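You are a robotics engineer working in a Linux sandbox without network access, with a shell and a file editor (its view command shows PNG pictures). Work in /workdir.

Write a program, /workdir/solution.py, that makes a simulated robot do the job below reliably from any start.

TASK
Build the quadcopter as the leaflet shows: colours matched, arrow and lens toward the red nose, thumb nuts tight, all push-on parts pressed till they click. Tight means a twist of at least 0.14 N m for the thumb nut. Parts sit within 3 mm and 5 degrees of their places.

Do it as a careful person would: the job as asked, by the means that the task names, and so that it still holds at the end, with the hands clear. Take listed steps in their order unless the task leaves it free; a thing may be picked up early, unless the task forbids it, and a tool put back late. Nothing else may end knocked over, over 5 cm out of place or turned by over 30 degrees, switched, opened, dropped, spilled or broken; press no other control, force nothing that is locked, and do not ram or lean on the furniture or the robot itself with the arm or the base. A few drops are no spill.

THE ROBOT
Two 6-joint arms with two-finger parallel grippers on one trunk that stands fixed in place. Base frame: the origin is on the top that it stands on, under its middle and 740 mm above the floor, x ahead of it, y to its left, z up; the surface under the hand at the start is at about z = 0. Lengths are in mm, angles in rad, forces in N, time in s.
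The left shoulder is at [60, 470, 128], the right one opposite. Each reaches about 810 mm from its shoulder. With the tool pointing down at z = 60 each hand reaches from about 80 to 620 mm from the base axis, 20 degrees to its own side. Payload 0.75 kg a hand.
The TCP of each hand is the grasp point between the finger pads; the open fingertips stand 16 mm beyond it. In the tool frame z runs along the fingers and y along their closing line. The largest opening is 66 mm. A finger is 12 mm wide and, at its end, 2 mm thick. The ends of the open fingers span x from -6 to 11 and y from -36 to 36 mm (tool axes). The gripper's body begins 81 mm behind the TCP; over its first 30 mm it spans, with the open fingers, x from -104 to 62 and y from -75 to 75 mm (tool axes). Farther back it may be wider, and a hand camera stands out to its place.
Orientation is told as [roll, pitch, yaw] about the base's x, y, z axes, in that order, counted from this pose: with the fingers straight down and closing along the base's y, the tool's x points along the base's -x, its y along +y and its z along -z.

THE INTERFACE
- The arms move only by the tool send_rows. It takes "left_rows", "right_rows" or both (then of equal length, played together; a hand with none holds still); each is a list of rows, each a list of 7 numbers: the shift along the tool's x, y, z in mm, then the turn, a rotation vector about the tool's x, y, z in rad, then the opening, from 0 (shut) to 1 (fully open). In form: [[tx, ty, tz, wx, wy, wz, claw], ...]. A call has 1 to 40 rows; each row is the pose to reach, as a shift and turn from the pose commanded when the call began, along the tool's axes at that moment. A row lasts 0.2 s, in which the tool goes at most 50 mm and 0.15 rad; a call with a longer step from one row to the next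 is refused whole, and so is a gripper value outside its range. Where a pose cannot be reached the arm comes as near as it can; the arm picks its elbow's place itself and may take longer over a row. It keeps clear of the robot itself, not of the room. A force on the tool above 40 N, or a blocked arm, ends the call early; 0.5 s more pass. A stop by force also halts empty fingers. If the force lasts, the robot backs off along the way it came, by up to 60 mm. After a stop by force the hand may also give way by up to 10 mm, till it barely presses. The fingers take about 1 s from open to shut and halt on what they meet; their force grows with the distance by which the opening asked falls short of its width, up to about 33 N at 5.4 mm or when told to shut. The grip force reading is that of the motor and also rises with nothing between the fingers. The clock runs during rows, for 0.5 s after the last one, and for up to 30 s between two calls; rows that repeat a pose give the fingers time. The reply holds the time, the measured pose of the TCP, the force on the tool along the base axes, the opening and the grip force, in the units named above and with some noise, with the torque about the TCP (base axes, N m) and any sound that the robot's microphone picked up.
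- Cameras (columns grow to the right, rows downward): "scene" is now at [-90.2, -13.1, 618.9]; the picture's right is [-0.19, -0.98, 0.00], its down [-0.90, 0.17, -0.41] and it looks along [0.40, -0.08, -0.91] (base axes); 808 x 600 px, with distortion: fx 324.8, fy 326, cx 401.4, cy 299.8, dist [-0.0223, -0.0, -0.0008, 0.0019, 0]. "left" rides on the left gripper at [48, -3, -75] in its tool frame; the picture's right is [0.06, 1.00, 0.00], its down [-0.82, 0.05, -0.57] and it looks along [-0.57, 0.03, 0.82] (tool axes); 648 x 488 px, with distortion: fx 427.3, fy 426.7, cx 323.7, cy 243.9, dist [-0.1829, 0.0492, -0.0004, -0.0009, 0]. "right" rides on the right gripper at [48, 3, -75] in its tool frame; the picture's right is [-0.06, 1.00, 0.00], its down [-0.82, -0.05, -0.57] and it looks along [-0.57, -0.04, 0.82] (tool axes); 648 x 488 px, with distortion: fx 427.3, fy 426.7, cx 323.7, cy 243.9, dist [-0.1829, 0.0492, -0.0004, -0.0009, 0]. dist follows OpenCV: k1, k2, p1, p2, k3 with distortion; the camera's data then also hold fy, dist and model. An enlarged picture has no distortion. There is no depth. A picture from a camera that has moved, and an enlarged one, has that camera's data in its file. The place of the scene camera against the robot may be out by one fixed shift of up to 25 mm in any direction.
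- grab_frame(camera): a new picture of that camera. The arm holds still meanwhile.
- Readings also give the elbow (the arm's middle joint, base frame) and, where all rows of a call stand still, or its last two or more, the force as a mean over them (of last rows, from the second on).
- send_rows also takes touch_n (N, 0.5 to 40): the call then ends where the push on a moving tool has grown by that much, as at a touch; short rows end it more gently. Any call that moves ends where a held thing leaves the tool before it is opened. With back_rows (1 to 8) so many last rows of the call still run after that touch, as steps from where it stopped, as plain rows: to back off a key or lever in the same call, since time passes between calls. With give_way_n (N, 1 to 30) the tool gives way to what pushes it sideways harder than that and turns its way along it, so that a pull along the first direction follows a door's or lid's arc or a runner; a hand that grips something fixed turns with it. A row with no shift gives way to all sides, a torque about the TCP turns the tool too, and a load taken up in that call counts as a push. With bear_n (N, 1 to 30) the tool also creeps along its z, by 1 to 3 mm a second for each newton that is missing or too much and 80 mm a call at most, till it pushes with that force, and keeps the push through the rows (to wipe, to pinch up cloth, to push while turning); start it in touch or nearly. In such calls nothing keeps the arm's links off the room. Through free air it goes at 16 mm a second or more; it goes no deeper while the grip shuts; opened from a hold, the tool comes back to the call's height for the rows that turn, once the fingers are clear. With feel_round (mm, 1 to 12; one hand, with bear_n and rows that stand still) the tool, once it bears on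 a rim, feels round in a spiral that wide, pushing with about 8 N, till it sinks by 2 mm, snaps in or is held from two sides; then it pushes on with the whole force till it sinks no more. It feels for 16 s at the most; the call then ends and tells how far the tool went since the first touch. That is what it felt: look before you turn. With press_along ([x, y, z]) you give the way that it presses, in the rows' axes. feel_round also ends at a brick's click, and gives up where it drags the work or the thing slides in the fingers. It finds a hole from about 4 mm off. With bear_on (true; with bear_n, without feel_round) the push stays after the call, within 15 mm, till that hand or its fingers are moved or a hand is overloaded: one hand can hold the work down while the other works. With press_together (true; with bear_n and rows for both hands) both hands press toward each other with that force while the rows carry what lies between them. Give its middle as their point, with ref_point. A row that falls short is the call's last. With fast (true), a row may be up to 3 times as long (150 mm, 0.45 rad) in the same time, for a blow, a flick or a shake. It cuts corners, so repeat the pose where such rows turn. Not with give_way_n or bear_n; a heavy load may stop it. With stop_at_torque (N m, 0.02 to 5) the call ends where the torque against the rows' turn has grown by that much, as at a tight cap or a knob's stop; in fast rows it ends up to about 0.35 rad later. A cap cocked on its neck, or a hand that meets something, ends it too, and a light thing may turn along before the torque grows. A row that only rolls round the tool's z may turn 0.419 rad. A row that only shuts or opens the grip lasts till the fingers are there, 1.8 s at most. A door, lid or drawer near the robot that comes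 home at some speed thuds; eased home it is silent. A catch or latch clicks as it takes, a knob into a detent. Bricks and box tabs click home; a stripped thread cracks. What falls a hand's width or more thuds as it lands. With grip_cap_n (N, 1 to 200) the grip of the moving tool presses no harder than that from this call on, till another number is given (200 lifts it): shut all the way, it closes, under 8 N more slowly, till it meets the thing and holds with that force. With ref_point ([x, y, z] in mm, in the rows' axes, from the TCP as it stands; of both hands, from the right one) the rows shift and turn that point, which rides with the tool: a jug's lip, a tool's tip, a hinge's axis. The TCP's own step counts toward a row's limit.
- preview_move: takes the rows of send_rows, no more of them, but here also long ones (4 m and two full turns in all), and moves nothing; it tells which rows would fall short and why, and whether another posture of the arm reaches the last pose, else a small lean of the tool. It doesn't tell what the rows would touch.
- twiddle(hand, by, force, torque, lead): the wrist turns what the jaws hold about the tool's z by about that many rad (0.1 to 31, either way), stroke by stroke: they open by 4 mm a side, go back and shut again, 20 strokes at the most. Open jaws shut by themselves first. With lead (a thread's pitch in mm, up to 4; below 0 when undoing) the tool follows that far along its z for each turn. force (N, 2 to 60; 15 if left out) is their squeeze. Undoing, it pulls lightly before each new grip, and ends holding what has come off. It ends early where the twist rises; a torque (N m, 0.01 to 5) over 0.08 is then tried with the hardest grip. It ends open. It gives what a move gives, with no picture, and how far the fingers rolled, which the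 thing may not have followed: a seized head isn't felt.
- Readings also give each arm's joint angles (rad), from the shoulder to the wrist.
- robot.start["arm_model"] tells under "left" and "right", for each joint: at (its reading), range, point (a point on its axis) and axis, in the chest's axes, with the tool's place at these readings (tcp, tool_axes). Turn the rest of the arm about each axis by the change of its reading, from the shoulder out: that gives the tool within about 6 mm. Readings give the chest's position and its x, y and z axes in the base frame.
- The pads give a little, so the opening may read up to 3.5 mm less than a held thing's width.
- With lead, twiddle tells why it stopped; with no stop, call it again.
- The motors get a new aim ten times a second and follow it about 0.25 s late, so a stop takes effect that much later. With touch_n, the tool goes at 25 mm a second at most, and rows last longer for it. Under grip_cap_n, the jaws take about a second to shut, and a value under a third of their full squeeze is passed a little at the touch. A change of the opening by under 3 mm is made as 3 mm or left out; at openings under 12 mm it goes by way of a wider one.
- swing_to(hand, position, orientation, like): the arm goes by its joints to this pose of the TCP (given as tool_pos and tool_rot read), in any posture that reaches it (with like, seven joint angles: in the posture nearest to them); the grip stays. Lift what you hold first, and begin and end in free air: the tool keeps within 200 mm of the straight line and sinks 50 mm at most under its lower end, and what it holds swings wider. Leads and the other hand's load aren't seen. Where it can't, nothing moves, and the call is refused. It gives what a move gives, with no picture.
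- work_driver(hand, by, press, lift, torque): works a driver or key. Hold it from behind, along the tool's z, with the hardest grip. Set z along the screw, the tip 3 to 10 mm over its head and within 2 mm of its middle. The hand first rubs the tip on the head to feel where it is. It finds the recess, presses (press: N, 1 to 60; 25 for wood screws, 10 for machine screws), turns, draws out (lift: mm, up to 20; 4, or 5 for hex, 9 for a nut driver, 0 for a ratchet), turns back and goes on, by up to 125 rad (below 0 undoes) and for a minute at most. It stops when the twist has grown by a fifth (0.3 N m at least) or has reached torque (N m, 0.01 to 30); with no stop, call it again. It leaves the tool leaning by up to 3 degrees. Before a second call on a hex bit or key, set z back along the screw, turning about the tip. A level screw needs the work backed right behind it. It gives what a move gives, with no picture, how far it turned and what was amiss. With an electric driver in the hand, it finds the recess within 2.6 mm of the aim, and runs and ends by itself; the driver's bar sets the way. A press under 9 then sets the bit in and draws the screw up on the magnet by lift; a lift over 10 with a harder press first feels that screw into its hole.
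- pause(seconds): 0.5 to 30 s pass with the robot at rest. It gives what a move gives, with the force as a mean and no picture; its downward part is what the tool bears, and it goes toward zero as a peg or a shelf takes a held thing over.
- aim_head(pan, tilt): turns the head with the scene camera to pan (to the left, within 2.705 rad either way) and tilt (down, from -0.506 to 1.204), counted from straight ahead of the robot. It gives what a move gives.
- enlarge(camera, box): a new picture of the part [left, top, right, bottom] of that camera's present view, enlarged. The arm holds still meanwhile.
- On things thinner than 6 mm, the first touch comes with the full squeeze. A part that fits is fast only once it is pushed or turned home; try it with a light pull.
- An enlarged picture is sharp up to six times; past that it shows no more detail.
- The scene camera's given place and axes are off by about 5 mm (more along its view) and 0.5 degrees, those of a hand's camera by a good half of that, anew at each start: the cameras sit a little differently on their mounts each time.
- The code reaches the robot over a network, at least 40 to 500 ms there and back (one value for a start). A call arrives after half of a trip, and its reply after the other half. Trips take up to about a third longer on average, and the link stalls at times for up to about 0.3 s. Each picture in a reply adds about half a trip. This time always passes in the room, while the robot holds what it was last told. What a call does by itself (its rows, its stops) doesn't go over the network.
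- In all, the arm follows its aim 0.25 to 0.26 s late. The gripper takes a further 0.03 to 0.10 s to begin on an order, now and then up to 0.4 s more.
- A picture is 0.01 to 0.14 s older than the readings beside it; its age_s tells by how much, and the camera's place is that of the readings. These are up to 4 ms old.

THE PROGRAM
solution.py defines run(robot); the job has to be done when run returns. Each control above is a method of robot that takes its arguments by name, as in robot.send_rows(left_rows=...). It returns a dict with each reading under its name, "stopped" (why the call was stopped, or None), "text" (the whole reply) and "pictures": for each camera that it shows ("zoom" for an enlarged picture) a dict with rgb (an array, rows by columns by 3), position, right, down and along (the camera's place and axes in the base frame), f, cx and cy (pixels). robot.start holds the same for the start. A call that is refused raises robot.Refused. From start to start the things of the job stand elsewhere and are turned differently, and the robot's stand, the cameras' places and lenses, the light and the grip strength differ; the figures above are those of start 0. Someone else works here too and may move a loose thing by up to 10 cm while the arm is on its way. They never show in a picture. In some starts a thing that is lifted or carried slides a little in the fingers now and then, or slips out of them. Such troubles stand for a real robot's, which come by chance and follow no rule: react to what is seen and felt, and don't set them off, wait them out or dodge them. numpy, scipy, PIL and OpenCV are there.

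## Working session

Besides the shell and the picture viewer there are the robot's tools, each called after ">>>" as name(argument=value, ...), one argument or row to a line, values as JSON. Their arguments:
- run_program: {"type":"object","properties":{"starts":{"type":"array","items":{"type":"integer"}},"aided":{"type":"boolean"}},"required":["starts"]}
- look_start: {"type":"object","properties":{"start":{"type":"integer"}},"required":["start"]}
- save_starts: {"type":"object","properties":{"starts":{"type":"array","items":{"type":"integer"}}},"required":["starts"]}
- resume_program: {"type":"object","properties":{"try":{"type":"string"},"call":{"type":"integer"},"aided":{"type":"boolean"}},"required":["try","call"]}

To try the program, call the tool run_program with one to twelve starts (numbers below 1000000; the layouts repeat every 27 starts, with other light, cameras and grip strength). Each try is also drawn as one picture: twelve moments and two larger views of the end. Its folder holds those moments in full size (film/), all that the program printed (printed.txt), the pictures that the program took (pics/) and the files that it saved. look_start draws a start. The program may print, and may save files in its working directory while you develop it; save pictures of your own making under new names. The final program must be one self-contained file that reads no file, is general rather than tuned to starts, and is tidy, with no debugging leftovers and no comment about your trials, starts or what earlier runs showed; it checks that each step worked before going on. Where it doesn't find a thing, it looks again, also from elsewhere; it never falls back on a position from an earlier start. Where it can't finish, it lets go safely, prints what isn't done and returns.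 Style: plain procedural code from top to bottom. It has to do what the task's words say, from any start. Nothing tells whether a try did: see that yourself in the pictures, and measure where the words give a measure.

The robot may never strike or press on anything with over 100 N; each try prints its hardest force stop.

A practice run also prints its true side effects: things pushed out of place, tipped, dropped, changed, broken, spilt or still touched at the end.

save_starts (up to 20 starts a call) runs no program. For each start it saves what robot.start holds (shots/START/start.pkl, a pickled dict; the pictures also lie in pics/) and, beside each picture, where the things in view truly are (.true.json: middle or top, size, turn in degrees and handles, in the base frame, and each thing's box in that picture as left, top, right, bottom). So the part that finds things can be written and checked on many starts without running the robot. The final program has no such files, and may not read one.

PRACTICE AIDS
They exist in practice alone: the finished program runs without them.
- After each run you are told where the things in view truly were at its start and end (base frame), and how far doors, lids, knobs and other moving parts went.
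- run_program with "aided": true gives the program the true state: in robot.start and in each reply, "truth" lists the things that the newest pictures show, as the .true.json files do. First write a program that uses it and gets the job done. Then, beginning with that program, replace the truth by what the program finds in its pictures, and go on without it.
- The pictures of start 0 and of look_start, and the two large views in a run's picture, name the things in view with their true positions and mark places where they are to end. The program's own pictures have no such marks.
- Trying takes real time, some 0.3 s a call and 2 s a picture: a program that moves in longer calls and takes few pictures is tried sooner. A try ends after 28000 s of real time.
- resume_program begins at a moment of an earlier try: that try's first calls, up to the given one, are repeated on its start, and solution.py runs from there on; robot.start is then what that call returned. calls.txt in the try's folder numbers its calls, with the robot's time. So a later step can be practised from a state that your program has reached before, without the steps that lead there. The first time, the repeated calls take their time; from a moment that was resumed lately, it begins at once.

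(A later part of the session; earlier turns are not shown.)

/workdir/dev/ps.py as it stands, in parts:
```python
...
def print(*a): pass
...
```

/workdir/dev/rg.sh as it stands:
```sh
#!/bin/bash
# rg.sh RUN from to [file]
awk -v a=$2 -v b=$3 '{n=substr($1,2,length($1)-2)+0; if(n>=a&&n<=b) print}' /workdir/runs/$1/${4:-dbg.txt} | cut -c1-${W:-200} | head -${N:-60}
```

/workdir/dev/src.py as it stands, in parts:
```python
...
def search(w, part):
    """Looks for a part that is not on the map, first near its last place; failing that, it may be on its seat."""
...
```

>>> run_program(
  starts=[1,2,3,4,7,8,11,13,14,15,18,20],
  aided=true,
)

```text
start 1: the program ran to its end; ended at 1250 s after 766 calls; force stops 0; side effects: none; picture: runs/057_start1/film.png
truly, at the start (base frame, mm): drone body middle [352.0, -26.0, 15.0], turned -50.0 degrees; motor arm middle [79.0, 130.0, 19.0], turned 115.0 degrees; motor arm middle [104.0, 274.0, 19.0], turned 86.0 degrees; motor arm middle [234.0, 259.0, 19.0], turned 62.0 degrees; motor arm middle [345.0, 328.0, 19.0], turned 56.0 degrees; top deck middle [284.0, 494.0, 7.0], turned -38.0 degrees; flight controller middle [196.0, -76.0, 7.0], turned -46.0 degrees; canopy middle [305.0, 102.0, 12.0], turned 135.0 degrees; battery pack middle [220.0, -264.0, 13.0], turned -51.0 degrees; drone camera middle [220.0, -188.0, 11.0], turned -21.0 degrees; antenna middle [304.0, 178.0, 8.0], turned -121.0 degrees; propeller middle [360.0, -151.0, 9.0], turned 156.0 degrees; propeller middle [383.0, -439.0, 9.0], turned 142.0 degrees; propeller middle [498.0, -220.0, 9.0], turned -175.0 degrees; propeller middle [494.0, -328.0, 9.0], turned -160.0 degrees; thumb nut middle [77.0, -48.0, 7.0], turned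 154.0 degrees
truly, at the end (base frame, mm): drone body middle [352.0, -26.0, 15.0], turned -50.0 degrees; motor arm middle [79.0, 130.0, 19.0], turned 115.0 degrees; motor arm middle [455.0, 393.0, 19.0], turned 0.0 degrees; motor arm middle [337.0, 167.0, 18.0], turned 150.0 degrees; motor arm middle [345.0, 328.0, 19.0], turned 56.0 degrees; top deck middle [416.0, 252.0, 7.0], turned 135.0 degrees; flight controller middle [168.0, -140.0, 7.0], turned 90.0 degrees; canopy middle [232.0, 215.0, 12.0], turned 90.0 degrees; battery pack middle [247.0, -261.0, 13.0], turned -91.0 degrees; drone camera middle [248.0, -181.0, 11.0], turned 89.0 degrees; antenna middle [339.0, 158.0, 8.0], turned 143.0 degrees; propeller middle [360.0, -151.0, 9.0], turned 156.0 degrees; propeller middle [383.0, -439.0, 9.0], turned 142.0 degrees; propeller middle [498.0, -220.0, 9.0], turned -175.0 degrees; propeller middle [286.0, -341.0, 9.0], turned -1.0 degrees; thumb nut middle [77.0, -48.0, 7.0], turned 154.0 degrees
Not done: arm, arm, arm, arm, deck, nut, nut, nut, nut, controller, canopy, battery, camera, antenna, propeller, propeller, propeller, propeller

start 2: the program ran to its end; ended at 1123 s after 675 calls; force stops 0; side effects: none; picture: runs/057_start2/film.png
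truly, at the start (base frame, mm): drone body middle [241.0, 65.0, 15.0], turned 85.0 degrees; motor arm middle [187.0, 228.0, 19.0], turned 56.0 degrees; motor arm middle [260.0, 350.0, 19.0], turned 94.0 degrees; motor arm middle [386.0, 152.0, 19.0], turned 118.0 degrees; motor arm middle [373.0, 395.0, 19.0], turned 106.0 degrees; top deck middle [526.0, 269.0, 7.0], turned -78.0 degrees; flight controller middle [440.0, -226.0, 7.0], turned 171.0 degrees; canopy middle [495.0, -159.0, 12.0], turned 60.0 degrees; battery pack middle [282.0, -355.0, 13.0], turned 117.0 degrees; drone camera middle [217.0, -310.0, 11.0], turned -178.0 degrees; antenna middle [276.0, 226.0, 8.0], turned 139.0 degrees; propeller middle [417.0, -98.0, 9.0], turned -102.0 degrees; propeller middle [484.0, -390.0, 9.0], turned 3.0 degrees; propeller middle [471.0, 7.0, 9.0], turned 140.0 degrees; propeller middle [300.0, -161.0, 9.0], turned -70.0 degrees; thumb nut middle [320.0, -36.0, 7.0], turned 15.0 degrees
truly, at the end (base frame, mm): drone body middle [241.0, 65.0, 15.0], turned 85.0 degrees; motor arm middle [132.0, 219.0, 19.0], turned 90.0 degrees; motor arm middle [293.0, 281.0, 19.0], turned 0.0 degrees; motor arm middle [412.0, 161.0, 19.0], turned 2.0 degrees; motor arm middle [366.0, 386.0, 19.0], turned -19.0 degrees; top deck middle [454.0, 278.0, 7.0], turned 90.0 degrees; flight controller middle [432.0, -216.0, 7.0], turned 90.0 degrees; canopy middle [452.0, -357.0, 12.0], turned 0.0 degrees; battery pack middle [293.0, -357.0, 13.0], turned -180.0 degrees; antenna middle [311.0, 78.0, 8.0], turned 85.0 degrees; propeller middle [417.0, -98.0, 9.0], turned -102.0 degrees; propeller middle [113.0, -218.0, 9.0], turned -135.0 degrees; propeller middle [471.0, 7.0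, 9.0], turned 140.0 degrees; propeller middle [300.0, -161.0, 9.0], turned -70.0 degrees; thumb nut middle [271.0, -290.0, 7.0], turned -7.0 degrees; thumb nut middle [400.0, -282.0, 7.0], turned 56.0 degrees
Not done: arm, arm, arm, arm, deck, nut, nut, nut, nut, controller, canopy, battery, camera, antenna, propeller, propeller, propeller, propeller

start 3: the program ran to its end; ended at 1264 s after 834 calls; force stops 0; side effects: none; picture: runs/057_start3/film.png
truly, at the start (base frame, mm): drone body middle [225.0, 38.0, 15.0], turned 42.0 degrees; motor arm middle [202.0, 180.0, 19.0], turned 113.0 degrees; motor arm middle [229.0, 308.0, 19.0], turned 89.0 degrees; motor arm middle [290.0, 207.0, 19.0], turned 72.0 degrees; motor arm middle [324.0, 371.0, 19.0], turned 93.0 degrees; top deck middle [438.0, 190.0, 7.0], turned -147.0 degrees; flight controller middle [489.0, -46.0, 7.0], turned 134.0 degrees; canopy middle [352.0, -90.0, 12.0], turned -158.0 degrees; battery pack middle [398.0, -353.0, 13.0], turned 134.0 degrees; propeller middle [393.0, -264.0, 9.0], turned 124.0 degrees; propeller middle [270.0, -360.0, 9.0], turned -36.0 degrees; propeller middle [398.0, -468.0, 9.0], turned -75.0 degrees; thumb nut middle [284.0, -133.0, 7.0], turned 174.0 degrees; thumb nut middle [341.0, 28.0, 7.0], turned -51.0 degrees; thumb nut middle [560.0, -327.0, 7.0], turned 27.0 degrees; thumb nut middle [345.0, -19.0, 7.0], turned 53.0 degrees
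truly, at the end (base frame, mm): drone body middle [225.0, 37.0, 15.0], turned 41.0 degrees; motor arm middle [426.0, 380.0, 19.0], turned 1.0 degrees; motor arm middle [290.0, 239.0, 12.0], turned 62.0 degrees; motor arm middle [128.0, 241.0, 19.0], turned 1.0 degrees; motor arm middle [286.0, 380.0, 19.0], turned 46.0 degrees; top deck middle [428.0, 205.0, 7.0], turned 91.0 degrees; flight controller middle [411.0, -154.0, 7.0], turned 91.0 degrees; canopy middle [329.0, -34.0, 12.0], turned -167.0 degrees; battery pack middle [391.0, -354.0, 13.0], turned 91.0 degrees; propeller middle [350.0, -253.0, 9.0], turned 178.0 degrees; propeller middle [270.0, -360.0, 9.0], turned -36.0 degrees; propeller middle [398.0, -468.0, 9.0], turned -75.0 degrees; thumb nut middle [560.0, -327.0, 7.0], turned 27.0 degrees; thumb nut middle [208.0, 201.0, 7.0], turned 32.0 degrees
Not done: arm, arm, arm, arm, deck, nut, nut, nut, nut, controller, canopy, battery, camera, antenna, propeller, propeller, propeller, propeller

start 4: the program ran to its end; ended at 997 s after 738 calls; force stops 0; side effects: none; picture: runs/057_start4/film.png
truly, at the start (base frame, mm): drone body middle [435.0, -99.0, 15.0], turned -33.0 degrees; motor arm middle [153.0, 71.0, 19.0], turned 100.0 degrees; motor arm middle [245.0, 214.0, 19.0], turned 88.0 degrees; motor arm middle [308.0, 98.0, 19.0], turned 87.0 degrees; motor arm middle [347.0, 314.0, 19.0], turned 68.0 degrees; top deck middle [432.0, 123.0, 7.0], turned 148.0 degrees; flight controller middle [314.0, -174.0, 7.0], turned 61.0 degrees; canopy middle [472.0, -307.0, 12.0], turned -77.0 degrees; battery pack middle [198.0, -320.0, 13.0], turned 73.0 degrees; drone camera middle [317.0, -434.0, 11.0], turned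 -8.0 degrees; antenna middle [585.0, 270.0, 8.0], turned 155.0 degrees; propeller middle [199.0, -132.0, 9.0], turned 30.0 degrees; propeller middle [543.0, -314.0, 9.0], turned 115.0 degrees; propeller middle [278.0, -38.0, 9.0], turned 97.0 degrees; propeller middle [466.0, -533.0, 9.0], turned 3.0 degrees; thumb nut middle [249.0, 46.0, 7.0], turned -25.0 degrees
truly, at the end (base frame, mm): drone body middle [435.0, -99.0, 15.0], turned -33.0 degrees; motor arm middle [310.0, 376.0, 19.0], turned 134.0 degrees; motor arm middle [206.0, 212.0, 12.0], turned 99.0 degrees; motor arm middle [367.0, 281.0, 19.0], turned -9.0 degrees; motor arm middle [335.0, 192.0, 12.0], turned 78.0 degrees; top deck middle [427.0, 177.0, 7.0], turned 90.0 degrees; flight controller middle [307.0, -179.0, 7.0], turned 90.0 degrees; canopy middle [447.0, -321.0, 12.0], turned -91.0 degrees; battery pack middle [247.0, -302.0, 13.0], turned 90.0 degrees; drone camera middle [307.0, -401.0, 11.0], turned 134.0 degrees; antenna middle [585.0, 270.0, 8.0], turned 155.0 degrees; propeller middle [199.0, -132.0, 9.0], turned 30.0 degrees; propeller middle [543.0, -314.0, 9.0], turned 115.0 degrees; propeller middle [110.0, 218.0, 9.0], turned 0.0 degrees; propeller middle [466.0, -533.0, 9.0], turned 3.0 degrees; thumb nut middle [249.0, 46.0, 7.0], turned -25.0 degrees
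Not done: arm, arm, arm, arm, deck, nut, nut, nut, nut, controller, canopy, battery, camera, antenna, propeller, propeller, propeller, propeller

start 7: the program ran to its end; ended at 1138 s after 738 calls; force stops 0; side effects: none; picture: runs/057_start7/film.png
truly, at the start (base frame, mm): drone body middle [172.0, 27.0, 15.0], turned 16.0 degrees; motor arm middle [223.0, 246.0, 19.0], turned 63.0 degrees; motor arm middle [250.0, 392.0, 19.0], turned 115.0 degrees; motor arm middle [377.0, 233.0, 19.0], turned 80.0 degrees; motor arm middle [320.0, 399.0, 19.0], turned 99.0 degrees; top deck middle [492.0, 420.0, 7.0], turned 10.0 degrees; flight controller middle [314.0, 143.0, 7.0], turned 159.0 degrees; canopy middle [259.0, -237.0, 12.0], turned -15.0 degrees; battery pack middle [116.0, -178.0, 13.0], turned 101.0 degrees; antenna middle [456.0, 231.0, 8.0], turned -147.0 degrees; propeller middle [645.0, -300.0, 9.0], turned 146.0 degrees; propeller middle [243.0, -348.0, 9.0], turned 21.0 degrees; propeller middle [381.0, -319.0, 9.0], turned -34.0 degrees; thumb nut middle [353.0, -10.0, 7.0], turned 145.0 degrees; thumb nut middle [463.0, -180.0, 7.0], turned 43.0 degrees; quadcopter leaflet middle [628.0, 8.0, 133.0], turned -84.0 degrees
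truly, at the end (base frame, mm): drone body middle [172.0, 27.0, 15.0], turned 16.0 degrees; motor arm middle [223.0, 246.0, 19.0], turned 63.0 degrees; motor arm middle [429.0, -1.0, 19.0], turned 0.0 degrees; motor arm middle [370.0, -219.0, 19.0], turned 91.0 degrees; motor arm middle [370.0, 358.0, 19.0], turned 1.0 degrees; top deck middle [110.0, 242.0, 7.0], turned 90.0 degrees; flight controller middle [309.0, 181.0, 7.0], turned 90.0 degrees; canopy middle [280.0, -184.0, 12.0], turned -24.0 degrees; battery pack middle [110.0, -155.0, 13.0], turned 90.0 degrees; propeller middle [645.0, -300.0, 9.0], turned 146.0 degrees; propeller middle [388.0, -317.0, 9.0], turned 0.0 degrees; thumb nut middle [463.0, -180.0, 7.0], turned 43.0 degrees
Not done: arm, arm, arm, arm, deck, nut, nut, nut, nut, controller, canopy, battery, camera, antenna, propeller, propeller, propeller, propeller

start 8: the program ran to its end; ended at 1328 s after 734 calls; force stops 0; side effects: none; picture: runs/057_start8/film.png
truly, at the start (base frame, mm): drone body middle [189.0, 25.0, 15.0], turned -93.0 degrees; motor arm middle [177.0, 257.0, 19.0], turned 84.0 degrees; motor arm middle [199.0, 407.0, 19.0], turned 98.0 degrees; motor arm middle [455.0, 222.0, 19.0], turned 50.0 degrees; motor arm middle [269.0, 420.0, 19.0], turned 99.0 degrees; top deck middle [525.0, 410.0, 7.0], turned -6.0 degrees; flight controller middle [474.0, 112.0, 7.0], turned -173.0 degrees; canopy middle [465.0, -127.0, 12.0], turned 131.0 degrees; battery pack middle [425.0, -448.0, 13.0], turned 92.0 degrees; drone camera middle [279.0, -310.0, 11.0], turned 38.0 degrees; propeller middle [425.0, -37.0, 9.0], turned 130.0 degrees; propeller middle [309.0, -218.0, 9.0], turned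 119.0 degrees; propeller middle [398.0, -322.0, 9.0], turned -50.0 degrees; thumb nut middle [587.0, -278.0, 7.0], turned 103.0 degrees; thumb nut middle [333.0, -52.0, 7.0], turned 107.0 degrees; thumb nut middle [445.0, -201.0, 7.0], turned -175.0 degrees
truly, at the end (base frame, mm): drone body middle [189.0, 25.0, 15.0], turned -93.0 degrees; motor arm middle [177.0, 257.0, 19.0], turned 84.0 degrees; motor arm middle [199.0, 407.0, 19.0], turned 98.0 degrees; motor arm middle [345.0, 220.0, 19.0], turned 0.0 degrees; top deck middle [449.0, 400.0, 7.0], turned 90.0 degrees; flight controller middle [446.0, 240.0, 7.0], turned 135.0 degrees; canopy middle [368.0, -196.0, 12.0], turned 90.0 degrees; battery pack middle [370.0, -395.0, 13.0], turned 135.0 degrees; propeller middle [398.0, -322.0, 9.0], turned -50.0 degrees; thumb nut middle [449.0, -215.0, 7.0], turned -178.0 degrees
Not done: arm, arm, arm, arm, deck, nut, nut, nut, nut, controller, canopy, battery, camera, antenna, propeller, propeller, propeller, propeller

start 11: the program ran to its end; ended at 1750 s after 896 calls; force stops 0; side effects: none; picture: runs/057_start11/film.png
truly, at the start (base frame, mm): drone body middle [330.0, 53.0, 15.0], turned -8.0 degrees; motor arm middle [252.0, 207.0, 19.0], turned 61.0 degrees; motor arm middle [261.0, 336.0, 19.0], turned 89.0 degrees; motor arm middle [321.0, 246.0, 19.0], turned 88.0 degrees; motor arm middle [308.0, 373.0, 19.0], turned 93.0 degrees; top deck middle [489.0, 295.0, 7.0], turned 94.0 degrees; flight controller middle [415.0, -397.0, 7.0], turned 18.0 degrees; canopy middle [326.0, -61.0, 12.0], turned -101.0 degrees; battery pack middle [408.0, -108.0, 13.0], turned -49.0 degrees; drone camera middle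 [217.0, -98.0, 11.0], turned -17.0 degrees; propeller middle [288.0, -185.0, 9.0], turned 176.0 degrees; propeller middle [405.0, -287.0, 9.0], turned 45.0 degrees; propeller middle [547.0, -335.0, 9.0], turned -55.0 degrees; propeller middle [491.0, -454.0, 9.0], turned 61.0 degrees; thumb nut middle [40.0, -250.0, 7.0], turned 123.0 degrees; thumb nut middle [305.0, -235.0, 7.0], turned -11.0 degrees
truly, at the end (base frame, mm): drone body middle [330.0, 53.0, 15.0], turned -8.0 degrees; motor arm middle [411.0, 184.0, 19.0], turned -179.0 degrees; motor arm middle [261.0, 336.0, 19.0], turned 89.0 degrees; motor arm middle [250.0, 202.0, 19.0], turned 1.0 degrees; motor arm middle [308.0, 373.0, 19.0], turned 93.0 degrees; top deck middle [448.0, 304.0, 7.0], turned 91.0 degrees; flight controller middle [409.0, -394.0, 15.0], turned 8.0 degrees; canopy middle [156.0, -176.0, 12.0], turned -179.0 degrees; battery pack middle [456.0, -191.0, 13.0], turned -179.0 degrees; drone camera middle [375.0, -132.0, 14.0], turned 91.0 degrees; antenna middle [388.0, 404.0, 23.0], turned 92.0 degrees; propeller middle [288.0, -185.0, 9.0], turned 176.0 degrees; propeller middle [405.0, -287.0, 9.0], turned 45.0 degrees; propeller middle [491.0, -454.0, 9.0], turned 61.0 degrees; thumb nut middle [40.0, -250.0, 7.0], turned 123.0 degrees
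Not done: arm, arm, arm, arm, deck, nut, nut, nut, nut, controller, canopy, battery, camera, antenna, propeller, propeller, propeller, propeller

start 13: the program ran to its end; ended at 1494 s after 903 calls; force stops 0; side effects: none; picture: runs/057_start13/film.png
truly, at the start (base frame, mm): drone body middle [148.0, -54.0, 15.0], turned 143.0 degrees; motor arm middle [196.0, 131.0, 19.0], turned 76.0 degrees; motor arm middle [164.0, 293.0, 19.0], turned 99.0 degrees; motor arm middle [300.0, 155.0, 19.0], turned 86.0 degrees; motor arm middle [216.0, 247.0, 19.0], turned 88.0 degrees; top deck middle [438.0, 162.0, 7.0], turned 40.0 degrees; flight controller middle [430.0, 9.0, 7.0], turned 19.0 degrees; canopy middle [371.0, -164.0, 12.0], turned -56.0 degrees; battery pack middle [516.0, -478.0, 13.0], turned 41.0 degrees; drone camera middle [298.0, -397.0, 11.0], turned 116.0 degrees; antenna middle [313.0, 335.0, 8.0], turned -38.0 degrees; propeller middle [385.0, -282.0, 9.0], turned 7.0 degrees; propeller middle [407.0, -377.0, 9.0], turned 167.0 degrees; propeller middle [364.0, 2.0, 9.0], turned 111.0 degrees; thumb nut middle [317.0, -459.0, 7.0], turned -59.0 degrees; thumb nut middle [254.0, -301.0, 7.0], turned -90.0 degrees
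truly, at the end (base frame, mm): drone body middle [148.0, -54.0, 15.0], turned 143.0 degrees; motor arm middle [299.0, 174.0, 19.0], turned 0.0 degrees; motor arm middle [164.0, 293.0, 19.0], turned 99.0 degrees; motor arm middle [399.0, 311.0, 19.0], turned 1.0 degrees; motor arm middle [216.0, 247.0, 19.0], turned 88.0 degrees; top deck middle [439.0, 196.0, 7.0], turned 90.0 degrees; canopy middle [438.0, -183.0, 12.0], turned 0.0 degrees; battery pack middle [317.0, -325.0, 13.0], turned -90.0 degrees; drone camera middle [316.0, -403.0, 11.0], turned 135.0 degrees; propeller middle [423.0, -294.0, 9.0], turned 13.0 degrees; propeller middle [407.0, -377.0, 9.0], turned 167.0 degrees; propeller middle [365.0, -15.0, 8.0], turned 114.0 degrees; thumb nut middle [418.0, -325.0, 7.0], turned 144.0 degrees; thumb nut middle [254.0, -301.0, 7.0], turned -90.0 degrees; thumb nut middle [245.0, -217.0, 7.0], turned -152.0 degrees
Not done: arm, arm, arm, arm, deck, nut, nut, nut, nut, controller, canopy, battery, camera, antenna, propeller, propeller, propeller, propeller

start 14: the program ran to its end; ended at 1002 s after 704 calls; force stops 0; side effects: none; picture: runs/057_start14/film.png
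truly, at the start (base frame, mm): drone body middle [304.0, -41.0, 15.0], turned 10.0 degrees; motor arm middle [167.0, 207.0, 19.0], turned 99.0 degrees; motor arm middle [168.0, 342.0, 19.0], turned 53.0 degrees; motor arm middle [326.0, 216.0, 19.0], turned 117.0 degrees; motor arm middle [270.0, 377.0, 19.0], turned 88.0 degrees; top deck middle [389.0, 378.0, 7.0], turned -8.0 degrees; flight controller middle [154.0, 124.0, 7.0], turned -131.0 degrees; canopy middle [135.0, 31.0, 12.0], turned 179.0 degrees; battery pack middle [144.0, -222.0, 13.0], turned -87.0 degrees; drone camera middle [487.0, -179.0, 11.0], turned 125.0 degrees; antenna middle [281.0, 454.0, 8.0], turned 98.0 degrees; propeller middle [146.0, -87.0, 9.0], turned -113.0 degrees; propeller middle [272.0, -244.0, 9.0], turned 33.0 degrees; propeller middle [445.0, -5.0, 9.0], turned -141.0 degrees; propeller middle [647.0, -303.0, 9.0], turned 49.0 degrees; thumb nut middle [488.0, 151.0, 7.0], turned 155.0 degrees
truly, at the end (base frame, mm): drone body middle [304.0, -41.0, 15.0], turned 10.0 degrees; motor arm middle [206.0, 218.0, 19.0], turned 89.0 degrees; motor arm middle [168.0, 342.0, 19.0], turned 53.0 degrees; motor arm middle [236.0, 198.0, 24.0], turned 8.0 degrees; motor arm middle [367.0, 216.0, 19.0], turned 1.0 degrees; top deck middle [388.0, 360.0, 7.0], turned 90.0 degrees; flight controller middle [129.0, 201.0, 7.0], turned 89.0 degrees; canopy middle [224.0, -178.0, 12.0], turned 180.0 degrees; battery pack middle [144.0, -217.0, 13.0], turned -90.0 degrees; drone camera middle [384.0, -238.0, 11.0], turned 90.0 degrees; antenna middle [287.0, 379.0, 23.0], turned 140.0 degrees; propeller middle [385.0, -158.0, 9.0], turned -2.0 degrees; propeller middle [272.0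, -244.0, 9.0], turned 33.0 degrees; propeller middle [445.0, -5.0, 9.0], turned -141.0 degrees; propeller middle [647.0, -303.0, 9.0], turned 49.0 degrees; thumb nut middle [488.0, 151.0, 7.0], turned 155.0 degrees
Not done: arm, arm, arm, arm, deck, nut, nut, nut, nut, controller, canopy, battery, camera, antenna, propeller, propeller, propeller, propeller

start 15: the program ran to its end; ended at 966 s after 716 calls; force stops 0; side effects: none; picture: runs/057_start15/film.png
truly, at the start (base frame, mm): drone body middle [131.0, -94.0, 15.0], turned -109.0 degrees; motor arm middle [202.0, 263.0, 19.0], turned 126.0 degrees; motor arm middle [220.0, 380.0, 19.0], turned 71.0 degrees; motor arm middle [293.0, 241.0, 19.0], turned 101.0 degrees; motor arm middle [295.0, 400.0, 19.0], turned 86.0 degrees; top deck middle [460.0, 356.0, 7.0], turned -168.0 degrees; flight controller middle [256.0, 52.0, 7.0], turned 178.0 degrees; canopy middle [415.0, -113.0, 12.0], turned -41.0 degrees; battery pack middle [184.0, 13.0, 13.0], turned 128.0 degrees; drone camera middle [268.0, -105.0, 11.0], turned 64.0 degrees; propeller middle [402.0, 1.0, 9.0], turned -180.0 degrees; propeller middle [322.0, -500.0, 9.0], turned -165.0 degrees; propeller middle [337.0, 117.0, 9.0], turned 30.0 degrees; propeller middle [262.0, -442.0, 9.0], turned -163.0 degrees; thumb nut middle [296.0, -205.0, 7.0], turned -8.0 degrees; thumb nut middle [257.0, -273.0, 7.0], turned 63.0 degrees
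truly, at the end (base frame, mm): drone body middle [131.0, -94.0, 15.0], turned -109.0 degrees; motor arm middle [212.0, 240.0, 19.0], turned 89.0 degrees; motor arm middle [220.0, 380.0, 19.0], turned 71.0 degrees; motor arm middle [309.0, 243.0, 19.0], turned -1.0 degrees; motor arm middle [410.0, 82.0, 19.0], turned 1.0 degrees; top deck middle [449.0, 383.0, 7.0], turned 135.0 degrees; flight controller middle [132.0, 201.0, 7.0], turned 90.0 degrees; canopy middle [391.0, -156.0, 12.0], turned -90.0 degrees; battery pack middle [212.0, -216.0, 13.0], turned -177.0 degrees; drone camera middle [373.0, 182.0, 11.0], turned -135.0 degrees; propeller middle [402.0, 1.0, 9.0], turned -180.0 degrees; propeller middle [322.0, -500.0, 9.0], turned -165.0 degrees; propeller middle [452.0, 180.0, 9.0], turned 45.0 degrees; propeller middle [262.0, -442.0, 9.0], turned -163.0 degrees; thumb nut middle [396.0, -284.0, 7.0], turned -110.0 degrees; thumb nut middle [451.0, -217.0, 7.0], turned 92.0 degrees
Not done: arm, arm, arm, arm, deck, nut, nut, nut, nut, controller, canopy, battery, camera, antenna, propeller, propeller, propeller, propeller

start 18: the program ran to its end; ended at 1347 s after 745 calls; force stops 0; side effects: none; picture: runs/057_start18/film.png
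truly, at the start (base frame, mm): drone body middle [251.0, -58.0, 15.0], turned 179.0 degrees; motor arm middle [182.0, 233.0, 19.0], turned 115.0 degrees; motor arm middle [236.0, 381.0, 19.0], turned 119.0 degrees; motor arm middle [385.0, 176.0, 19.0], turned 60.0 degrees; motor arm middle [340.0, 333.0, 19.0], turned 72.0 degrees; top deck middle [374.0, 501.0, 7.0], turned 158.0 degrees; flight controller middle [377.0, -94.0, 7.0], turned 152.0 degrees; canopy middle [154.0, -97.0, 12.0], turned 53.0 degrees; battery pack middle [230.0, -213.0, 13.0], turned -179.0 degrees; drone camera middle [304.0, -302.0, 11.0], turned 34.0 degrees; antenna middle [582.0, 417.0, 8.0], turned -77.0 degrees; propeller middle [457.0, -187.0, 9.0], turned 32.0 degrees; propeller middle [408.0, -378.0, 9.0], turned 107.0 degrees; propeller middle [604.0, -230.0, 9.0], turned -37.0 degrees; propeller middle [447.0, -249.0, 9.0], turned 2.0 degrees; thumb nut middle [346.0, 79.0, 7.0], turned -60.0 degrees
truly, at the end (base frame, mm): drone body middle [251.0, -58.0, 15.0], turned 179.0 degrees; motor arm middle [431.0, 378.0, 19.0], turned 135.0 degrees; motor arm middle [236.0, 381.0, 19.0], turned 119.0 degrees; motor arm middle [407.0, 158.0, 19.0], turned 0.0 degrees; motor arm middle [250.0, 241.0, 19.0], turned -46.0 degrees; top deck middle [347.0, 302.0, 7.0], turned 89.0 degrees; flight controller middle [382.0, -90.0, 7.0], turned 148.0 degrees; canopy middle [105.0, -216.0, 12.0], turned 0.0 degrees; battery pack middle [228.0, -216.0, 13.0], turned 89.0 degrees; drone camera middle [307.0, -297.0, 11.0], turned 89.0 degrees; antenna middle [582.0, 417.0, 8.0], turned -77.0 degrees; propeller middle [457.0, -187.0, 9.0], turned 32.0 degrees; propeller middle [408.0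, -378.0, 9.0], turned 107.0 degrees; propeller middle [604.0, -230.0, 9.0], turned -37.0 degrees; propeller middle [326.0, -197.0, 9.0], turned -135.0 degrees; thumb nut middle [328.0, 192.0, 7.0], turned 12.0 degrees
Not done: arm, arm, arm, arm, deck, nut, nut, nut, nut, controller, canopy, battery, camera, antenna, propeller, propeller, propeller, propeller

start 20: the program ran to its end; ended at 1157 s after 733 calls; force stops 0; side effects: none; picture: runs/057_start20/film.png
truly, at the start (base frame, mm): drone body middle [323.0, 6.0, 15.0], turned -158.0 degrees; motor arm middle [144.0, 153.0, 19.0], turned 68.0 degrees; motor arm middle [180.0, 291.0, 19.0], turned 108.0 degrees; motor arm middle [420.0, 169.0, 19.0], turned 55.0 degrees; motor arm middle [294.0, 279.0, 19.0], turned 74.0 degrees; top deck middle [478.0, 384.0, 7.0], turned 151.0 degrees; flight controller middle [328.0, -163.0, 7.0], turned 161.0 degrees; canopy middle [198.0, -127.0, 12.0], turned -172.0 degrees; battery pack middle [439.0, -23.0, 13.0], turned 26.0 degrees; drone camera middle [224.0, -376.0, 11.0], turned -102.0 degrees; propeller middle [101.0, -231.0, 9.0], turned -15.0 degrees; propeller middle [382.0, -367.0, 9.0], turned 23.0 degrees; propeller middle [422.0, -206.0, 9.0], turned 65.0 degrees; propeller middle [580.0, -387.0, 9.0], turned -62.0 degrees; thumb nut middle [329.0, 191.0, 7.0], turned 81.0 degrees; thumb nut middle [293.0, -428.0, 7.0], turned 152.0 degrees
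truly, at the end (base frame, mm): drone body middle [323.0, 6.0, 15.0], turned -158.0 degrees; motor arm middle [144.0, 153.0, 19.0], turned 68.0 degrees; motor arm middle [180.0, 291.0, 19.0], turned 108.0 degrees; motor arm middle [352.0, 68.0, 18.0], turned 32.0 degrees; motor arm middle [290.0, 260.0, 19.0], turned 136.0 degrees; top deck middle [446.0, 402.0, 7.0], turned 90.0 degrees; flight controller middle [334.0, -175.0, 7.0], turned 91.0 degrees; canopy middle [192.0, -159.0, 12.0], turned -179.0 degrees; battery pack middle [408.0, 163.0, 13.0], turned -44.0 degrees; drone camera middle [235.0, -278.0, 11.0], turned -44.0 degrees; propeller middle [101.0, -231.0, 9.0], turned -15.0 degrees; propeller middle [376.0, -375.0, 9.0], turned 1.0 degrees; propeller middle [422.0, -206.0, 9.0], turned 65.0 degrees; propeller middle [580.0, -387.0, 9.0], turned -62.0 degrees
Not done: arm, arm, arm, arm, deck, nut, nut, nut, nut, controller, canopy, battery, camera, antenna, propeller, propeller, propeller, propeller
```

```bash
cd /workdir/dev; cat > ds.py <<'E'
import sys,glob,re,collections
rows=[]
for R in sorted(glob.glob('/workdir/runs/'+sys.argv[1]+'*')):
    cur=None
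    for l in open(R+'/dbg.txt'):
        n=int(l[1:l.index(']')])
        if '##### DROPPED' in l:
            m=re.search(r'DROPPED (.*) \[(.*)\] lean (\S+)',l); cur=dict(run=R[14:],n=n,name=m[1],z=float(m[2].split()[2]),lean=float(m[3]),found=[],sb=[])
        elif 'SETBACK in drop' in l or 'NONE' in l: print(R[14:],l.strip()[:100])
        elif cur and '##### FOUND' in l:
            m=re.search(r'down \[(.*?)\]',l); t=re.search(r"'tilt', (\d+)",l); cur['found'].append((round(__import__('math').degrees(__import__('math').acos(max(-1,min(1,-float(m[1].split()[2])))))),int(t[1]) if t else None))
        elif cur and 'SETBACK' in l: cur['sb'].append(' '.join(l.split()[-4:]))
        elif cur and '##### END' in l: cur['fail']='FAIL' in l; cur['end']=n; rows.append(cur); cur=None
by=collections.defaultdict(list)
for r in rows: by[r['name'].split()[-1]].append(r)
for k,v in by.items():
    print('==',k,len(v),'first tilt',[(r['found'][0][1] if r['found'] else '?') for r in v])
    for r in v:
        if r['fail'] or r['sb'] or any(t is not None and abs(a-t)>12 for a,t in r['found']): print('   ',r['run'],r['n'],r['end'],'FAIL' if r['fail'] else '','z',round(r['z']),'lean',round(r['lean']),r['found'][:6],r['sb'][:5])
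E
python ds.py 057
```

```text
057_start1 [711] ##### NONE antenna
057_start13 [822] SETBACK in drop the antenna lies otherwise than it did
057_start14 [288] SETBACK in drop the controller lies otherwise than it did
057_start15 [90] SETBACK in drop the orange propeller lies otherwise than it did
057_start15 [243] SETBACK in drop the controller is not where it was
057_start15 [664] ##### NONE antenna
057_start18 [694] ##### NONE antenna
057_start2 [625] ##### NONE antenna
057_start20 [371] SETBACK in drop the nut lies otherwise than it did
057_start20 [684] ##### NONE antenna
057_start4 [682] ##### NONE antenna
057_start7 [392] SETBACK in drop the orange arm slipped out of the fingers
== arm 47 first tilt [93, 94, 93, 93, 93, 93, 6, 6, 93, 40, 93, 40, 40, 93, 7, 82, 6, 93, 93, 93, 40, 93, 93, 93, 93, 93, 96, 93, 94, 92, 6, 93, 92, 93, 92, 40, 6, 6, 93, 93, 93, 93, 6, 40, 6, 6, 93]
    057_start1 252 345 FAIL z 153 lean 10 [(92, 94), (94, 94), (95, 94), (93, 94), (93, 94)] ['seen on the table', 'not where it was', 'not where it was', 'not where it was', 'not where it was']
    057_start11 466 615  z 148 lean 0 [(0, 6), (0, 6), (8, 6), (8, 6), (8, 6), (8, 6)] ['otherwise than it did', 'hand is held up', 'hand is held up', 'hand is held up', 'hand is held up']
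    057_start13 780 819  z 149 lean 0 [(94, 40), (39, 40), (8, 6)] ['otherwise than it did']
    057_start14 402 413 FAIL z 148 lean 0 [(0, 7), (0, 7), (0, 7), (0, 7), (0, 7), (0, 7)] ['move the orange arm', 'move the orange arm', 'move the orange arm', 'move the orange arm', 'move the orange arm']
    057_start14 549 592  z 64 lean 0 [(90, 82), (91, 82), (8, 6)] ['not where it was']
    057_start2 251 310  z 149 lean 10 [(95, 93), (41, 40), (0, 6)] ['out in the fingers']
    057_start20 51 111 FAIL z 140 lean 10 [(93, 94), (94, 94), (94, 94), (93, 94), (94, 94), (93, 94)] ['not where it was', 'not where it was', 'not where it was', 'not where it was', 'not where it was']
    057_start3 49 57 FAIL z 65 lean 10 [(88, 92), (88, 92), (88, 92), (88, 92), (88, 92), (88, 92)] ['move the purple arm', 'move the purple arm', 'move the purple arm', 'move the purple arm', 'move the purple arm']
    057_start3 354 494 FAIL z 65 lean 0 [(91, 92), (92, 92), (92, 92), (92, 92), (92, 92), (92, 93)] []
    057_start4 50 94  z 149 lean 0 [(40, 6), (0, 6), (0, 6)] ['otherwise than it did']
    057_start4 229 293  z 64 lean 10 [(0, 6), (95, 93), (8, 6)] ['out in the fingers']
    057_start4 417 514  z 149 lean 10 [(89, 93), (93, 93), (8, 6)] ['hand is held up', 'hand is held up', 'hand is held up', 'hand is held up', 'otherwise than it did']
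== propeller 11 first tilt [0, 0, 0, 89, 0, 0, 0, 89, 0, 0, 0]
== battery 12 first tilt [0, 0, 0, 0, 0, 0, 0, 0, 0, 0, 0, 0]
    057_start7 165 209  z 132 lean 10 [(0, 0), (0, 0), (0, 0)] ['not where it was']
== controller 10 first tilt [0, '?', 0, '?', 0, 0, 0, 0, 0, 0]
    057_start11 279 369 FAIL z 127 lean 10 [] ['seen on the table', 'seen on the table', 'seen on the table']
    057_start13 296 454  z 51 lean 10 [(0, 0), (0, 0)] ['seen on the table', 'seen on the table']
    057_start18 277 416 FAIL z 124 lean 10 [] ['seen on the table', 'seen on the table', 'seen on the table']
== nut 11 first tilt [None, None, None, None, None, 0, None, None, None, 0, 0]
    057_start11 386 447  z 49 lean 0 [(89, None), (0, None), (0, None)] ['otherwise than it did']
    057_start13 471 572  z 51 lean 0 [(0, None), (180, None), (180, None), (91, 90), (0, 0)] ['otherwise than it did']
    057_start14 336 383  z 52 lean 0 [(0, None), (0, None), (0, None)] ['not where it was']
    057_start15 292 335  z 52 lean 0 [(88, None), (0, None), (0, None)] ['otherwise than it did']
    057_start3 297 335  z 129 lean 0 [(89, None), (0, 0), (0, None)] ['otherwise than it did']
    057_start8 323 388  z 128 lean 0 [(0, 0), (0, 0)] ['seen on the table']
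== canopy 12 first tilt [0, 0, 180, 0, 0, 0, 0, 0, 180, 0, 180, 0]
    057_start13 648 704  z 132 lean 0 [(0, 180), (0, 180), (0, 180), (0, 180)] ['not where it was', 'not where it was']
    057_start3 515 606 FAIL z 133 lean 10 [(0, 180), (0, 180), (0, 180), (0, 180), (0, 180), (0, 180)] ['not where it was', 'not where it was', 'not where it was', 'not where it was', 'not where it was']
    057_start7 452 514 FAIL z 137 lean 10 [(0, 180), (0, 180), (0, 180), (0, 180), (0, 180), (0, 180)] ['not where it was', 'not where it was', 'not where it was', 'not where it was', 'not where it was']
== camera 12 first tilt [0, 0, 0, 0, 90, 90, 143, 180, 0, 0, 0, 0]
    057_start1 584 624  z 137 lean 0 [(41, 0), (0, 0), (0, 0)] ['otherwise than it did']
    057_start11 692 730  z 55 lean 10 [(0, 0), (0, 13)] []
    057_start14 489 532  z 54 lean 20 [(39, 0), (0, 0), (0, 0)] ['otherwise than it did']
    057_start18 597 638  z 56 lean 0 [(39, 90), (90, 90), (0, 0)] ['otherwise than it did']
    057_start2 563 568 FAIL z 137 lean 0 [(89, 143), (89, 143), (89, 143), (89, 143), (89, 143), (89, 143)] ['to move the camera', 'to move the camera', 'to move the camera', 'to move the camera', 'to move the camera']
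    057_start20 525 626  z 137 lean 10 [(40, 180), (180, 180), (180, 180), (90, 90), (0, 0)] ['otherwise than it did']
    057_start3 628 668  z 138 lean 20 [(41, 0), (0, 0), (0, 0)] ['otherwise than it did']
    057_start8 524 569  z 55 lean 10 [(41, 0), (0, 0), (0, 0)] ['otherwise than it did']
== deck 12 first tilt [0, 0, 0, 0, 0, 0, 0, 0, 0, 0, 0, 0]
== antenna 5 first tilt [92, 92, 92, 92, 92]
    057_start14 611 653  z 54 lean 54 [(0, 92), (93, 92), (0, 0)] ['otherwise than it did']
```

```bash
cd /workdir/dev; N=45 W=150 ./rg.sh 057_start1 290 320 | grep -v -E "CHECKP|FOUND"; echo; N=30 W=150 ./rg.sh 057_start20 51 75 | grep -v -E "CHECKP|FOUND"; ls ../runs/057_start1 | grep -E "^d0(29|30|31)"| tr '\n' ' '; ls ../runs/057_start20 | grep -E "^d00[5-7]"| tr '\n' ' '
```

```text
[305] SETBACK the antenna is not to be seen on the table
[305] ===== carry orange arm 0.2 left [337.32 168.44  10.34] [357.51 200.  ]
[310]   match orange arm [(0.01, 113)]
[310]   match orange arm [(0.06, -30)]
[310]   match orange arm [(0.44, 145)]
[310]   match orange arm [(0.02, -8), (0.0, 115)]
[310]   match orange arm [(0.03, 139)]
[310]   observe orange arm 0.69 [-0.03  6.14 11.61 -4.3  -6.78  2.37]
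[310] SETBACK the orange arm is not where it was
[312] ===== carry orange arm 0.5 left [336.2  173.14  11.78] [357.51 200.  ]
[316]   match orange arm [(0.01, 70)]
[316]   match orange arm [(0.03, -19)]
[316]   match orange arm [(0.21, 140)]
[316]   match orange arm [(0.0, 170), (0.06, -36)]
[316]   match orange arm [(0.01, 64), (0.01, 123)]
[316]   observe orange arm 0.66 [  1.05   0.42  13.19  -5.61 -11.12   0.63]
[316] SETBACK the orange arm is not where it was

[51] ##### DROPPED orange arm [398.87 217.65 140.23] lean 9.74
[59] ===== carry orange arm 3.6 left [353.    61.66  10.75] [442.49 240.  ]
[64]   match orange arm [(0.01, 98), (0.01, -139)]
[64]   match orange arm [(0.35, 36)]
[64]   match orange arm [(0.06, -142)]
[64]   match orange arm [(0.03, 41)]
[64]   match orange arm [(0.0, 110)]
[64]   observe orange arm 0.68 [ 0.32  3.9  13.62 -5.23  8.78 -0.32]
[64] SETBACK the orange arm is not where it was
[66] ===== carry orange arm 3.3 left [353.21  65.01  11.78] [442.49 240.  ]
[70]   match orange arm [(0.02, 94)]
[70]   match orange arm [(0.47, 39)]
[70]   match orange arm [(0.0, 126)]
[70]   match orange arm [(0.03, 68), (0.03, 99)]
[70]   match orange arm [(0.01, 109)]
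[70]   observe orange arm 0.71 [ 0.07 -0.36 14.28 -5.79 10.12 -0.21]
[70] SETBACK the orange arm is not where it was
[72] ===== carry orange arm 5.0 left [352.75  65.37  11.78] [442.49 240.  ]
d0291_lookout.jpg d0293_lookout.jpg d0298_lookout.jpg d0301_lookout.jpg d0305_lookout.jpg d0310_look1.jpg d0316_look1.jpg d0057_lookout.jpg d0059_lookout.jpg d0064_look1.jpg d0070_look1.jpg d0076_look1.jpg 
```

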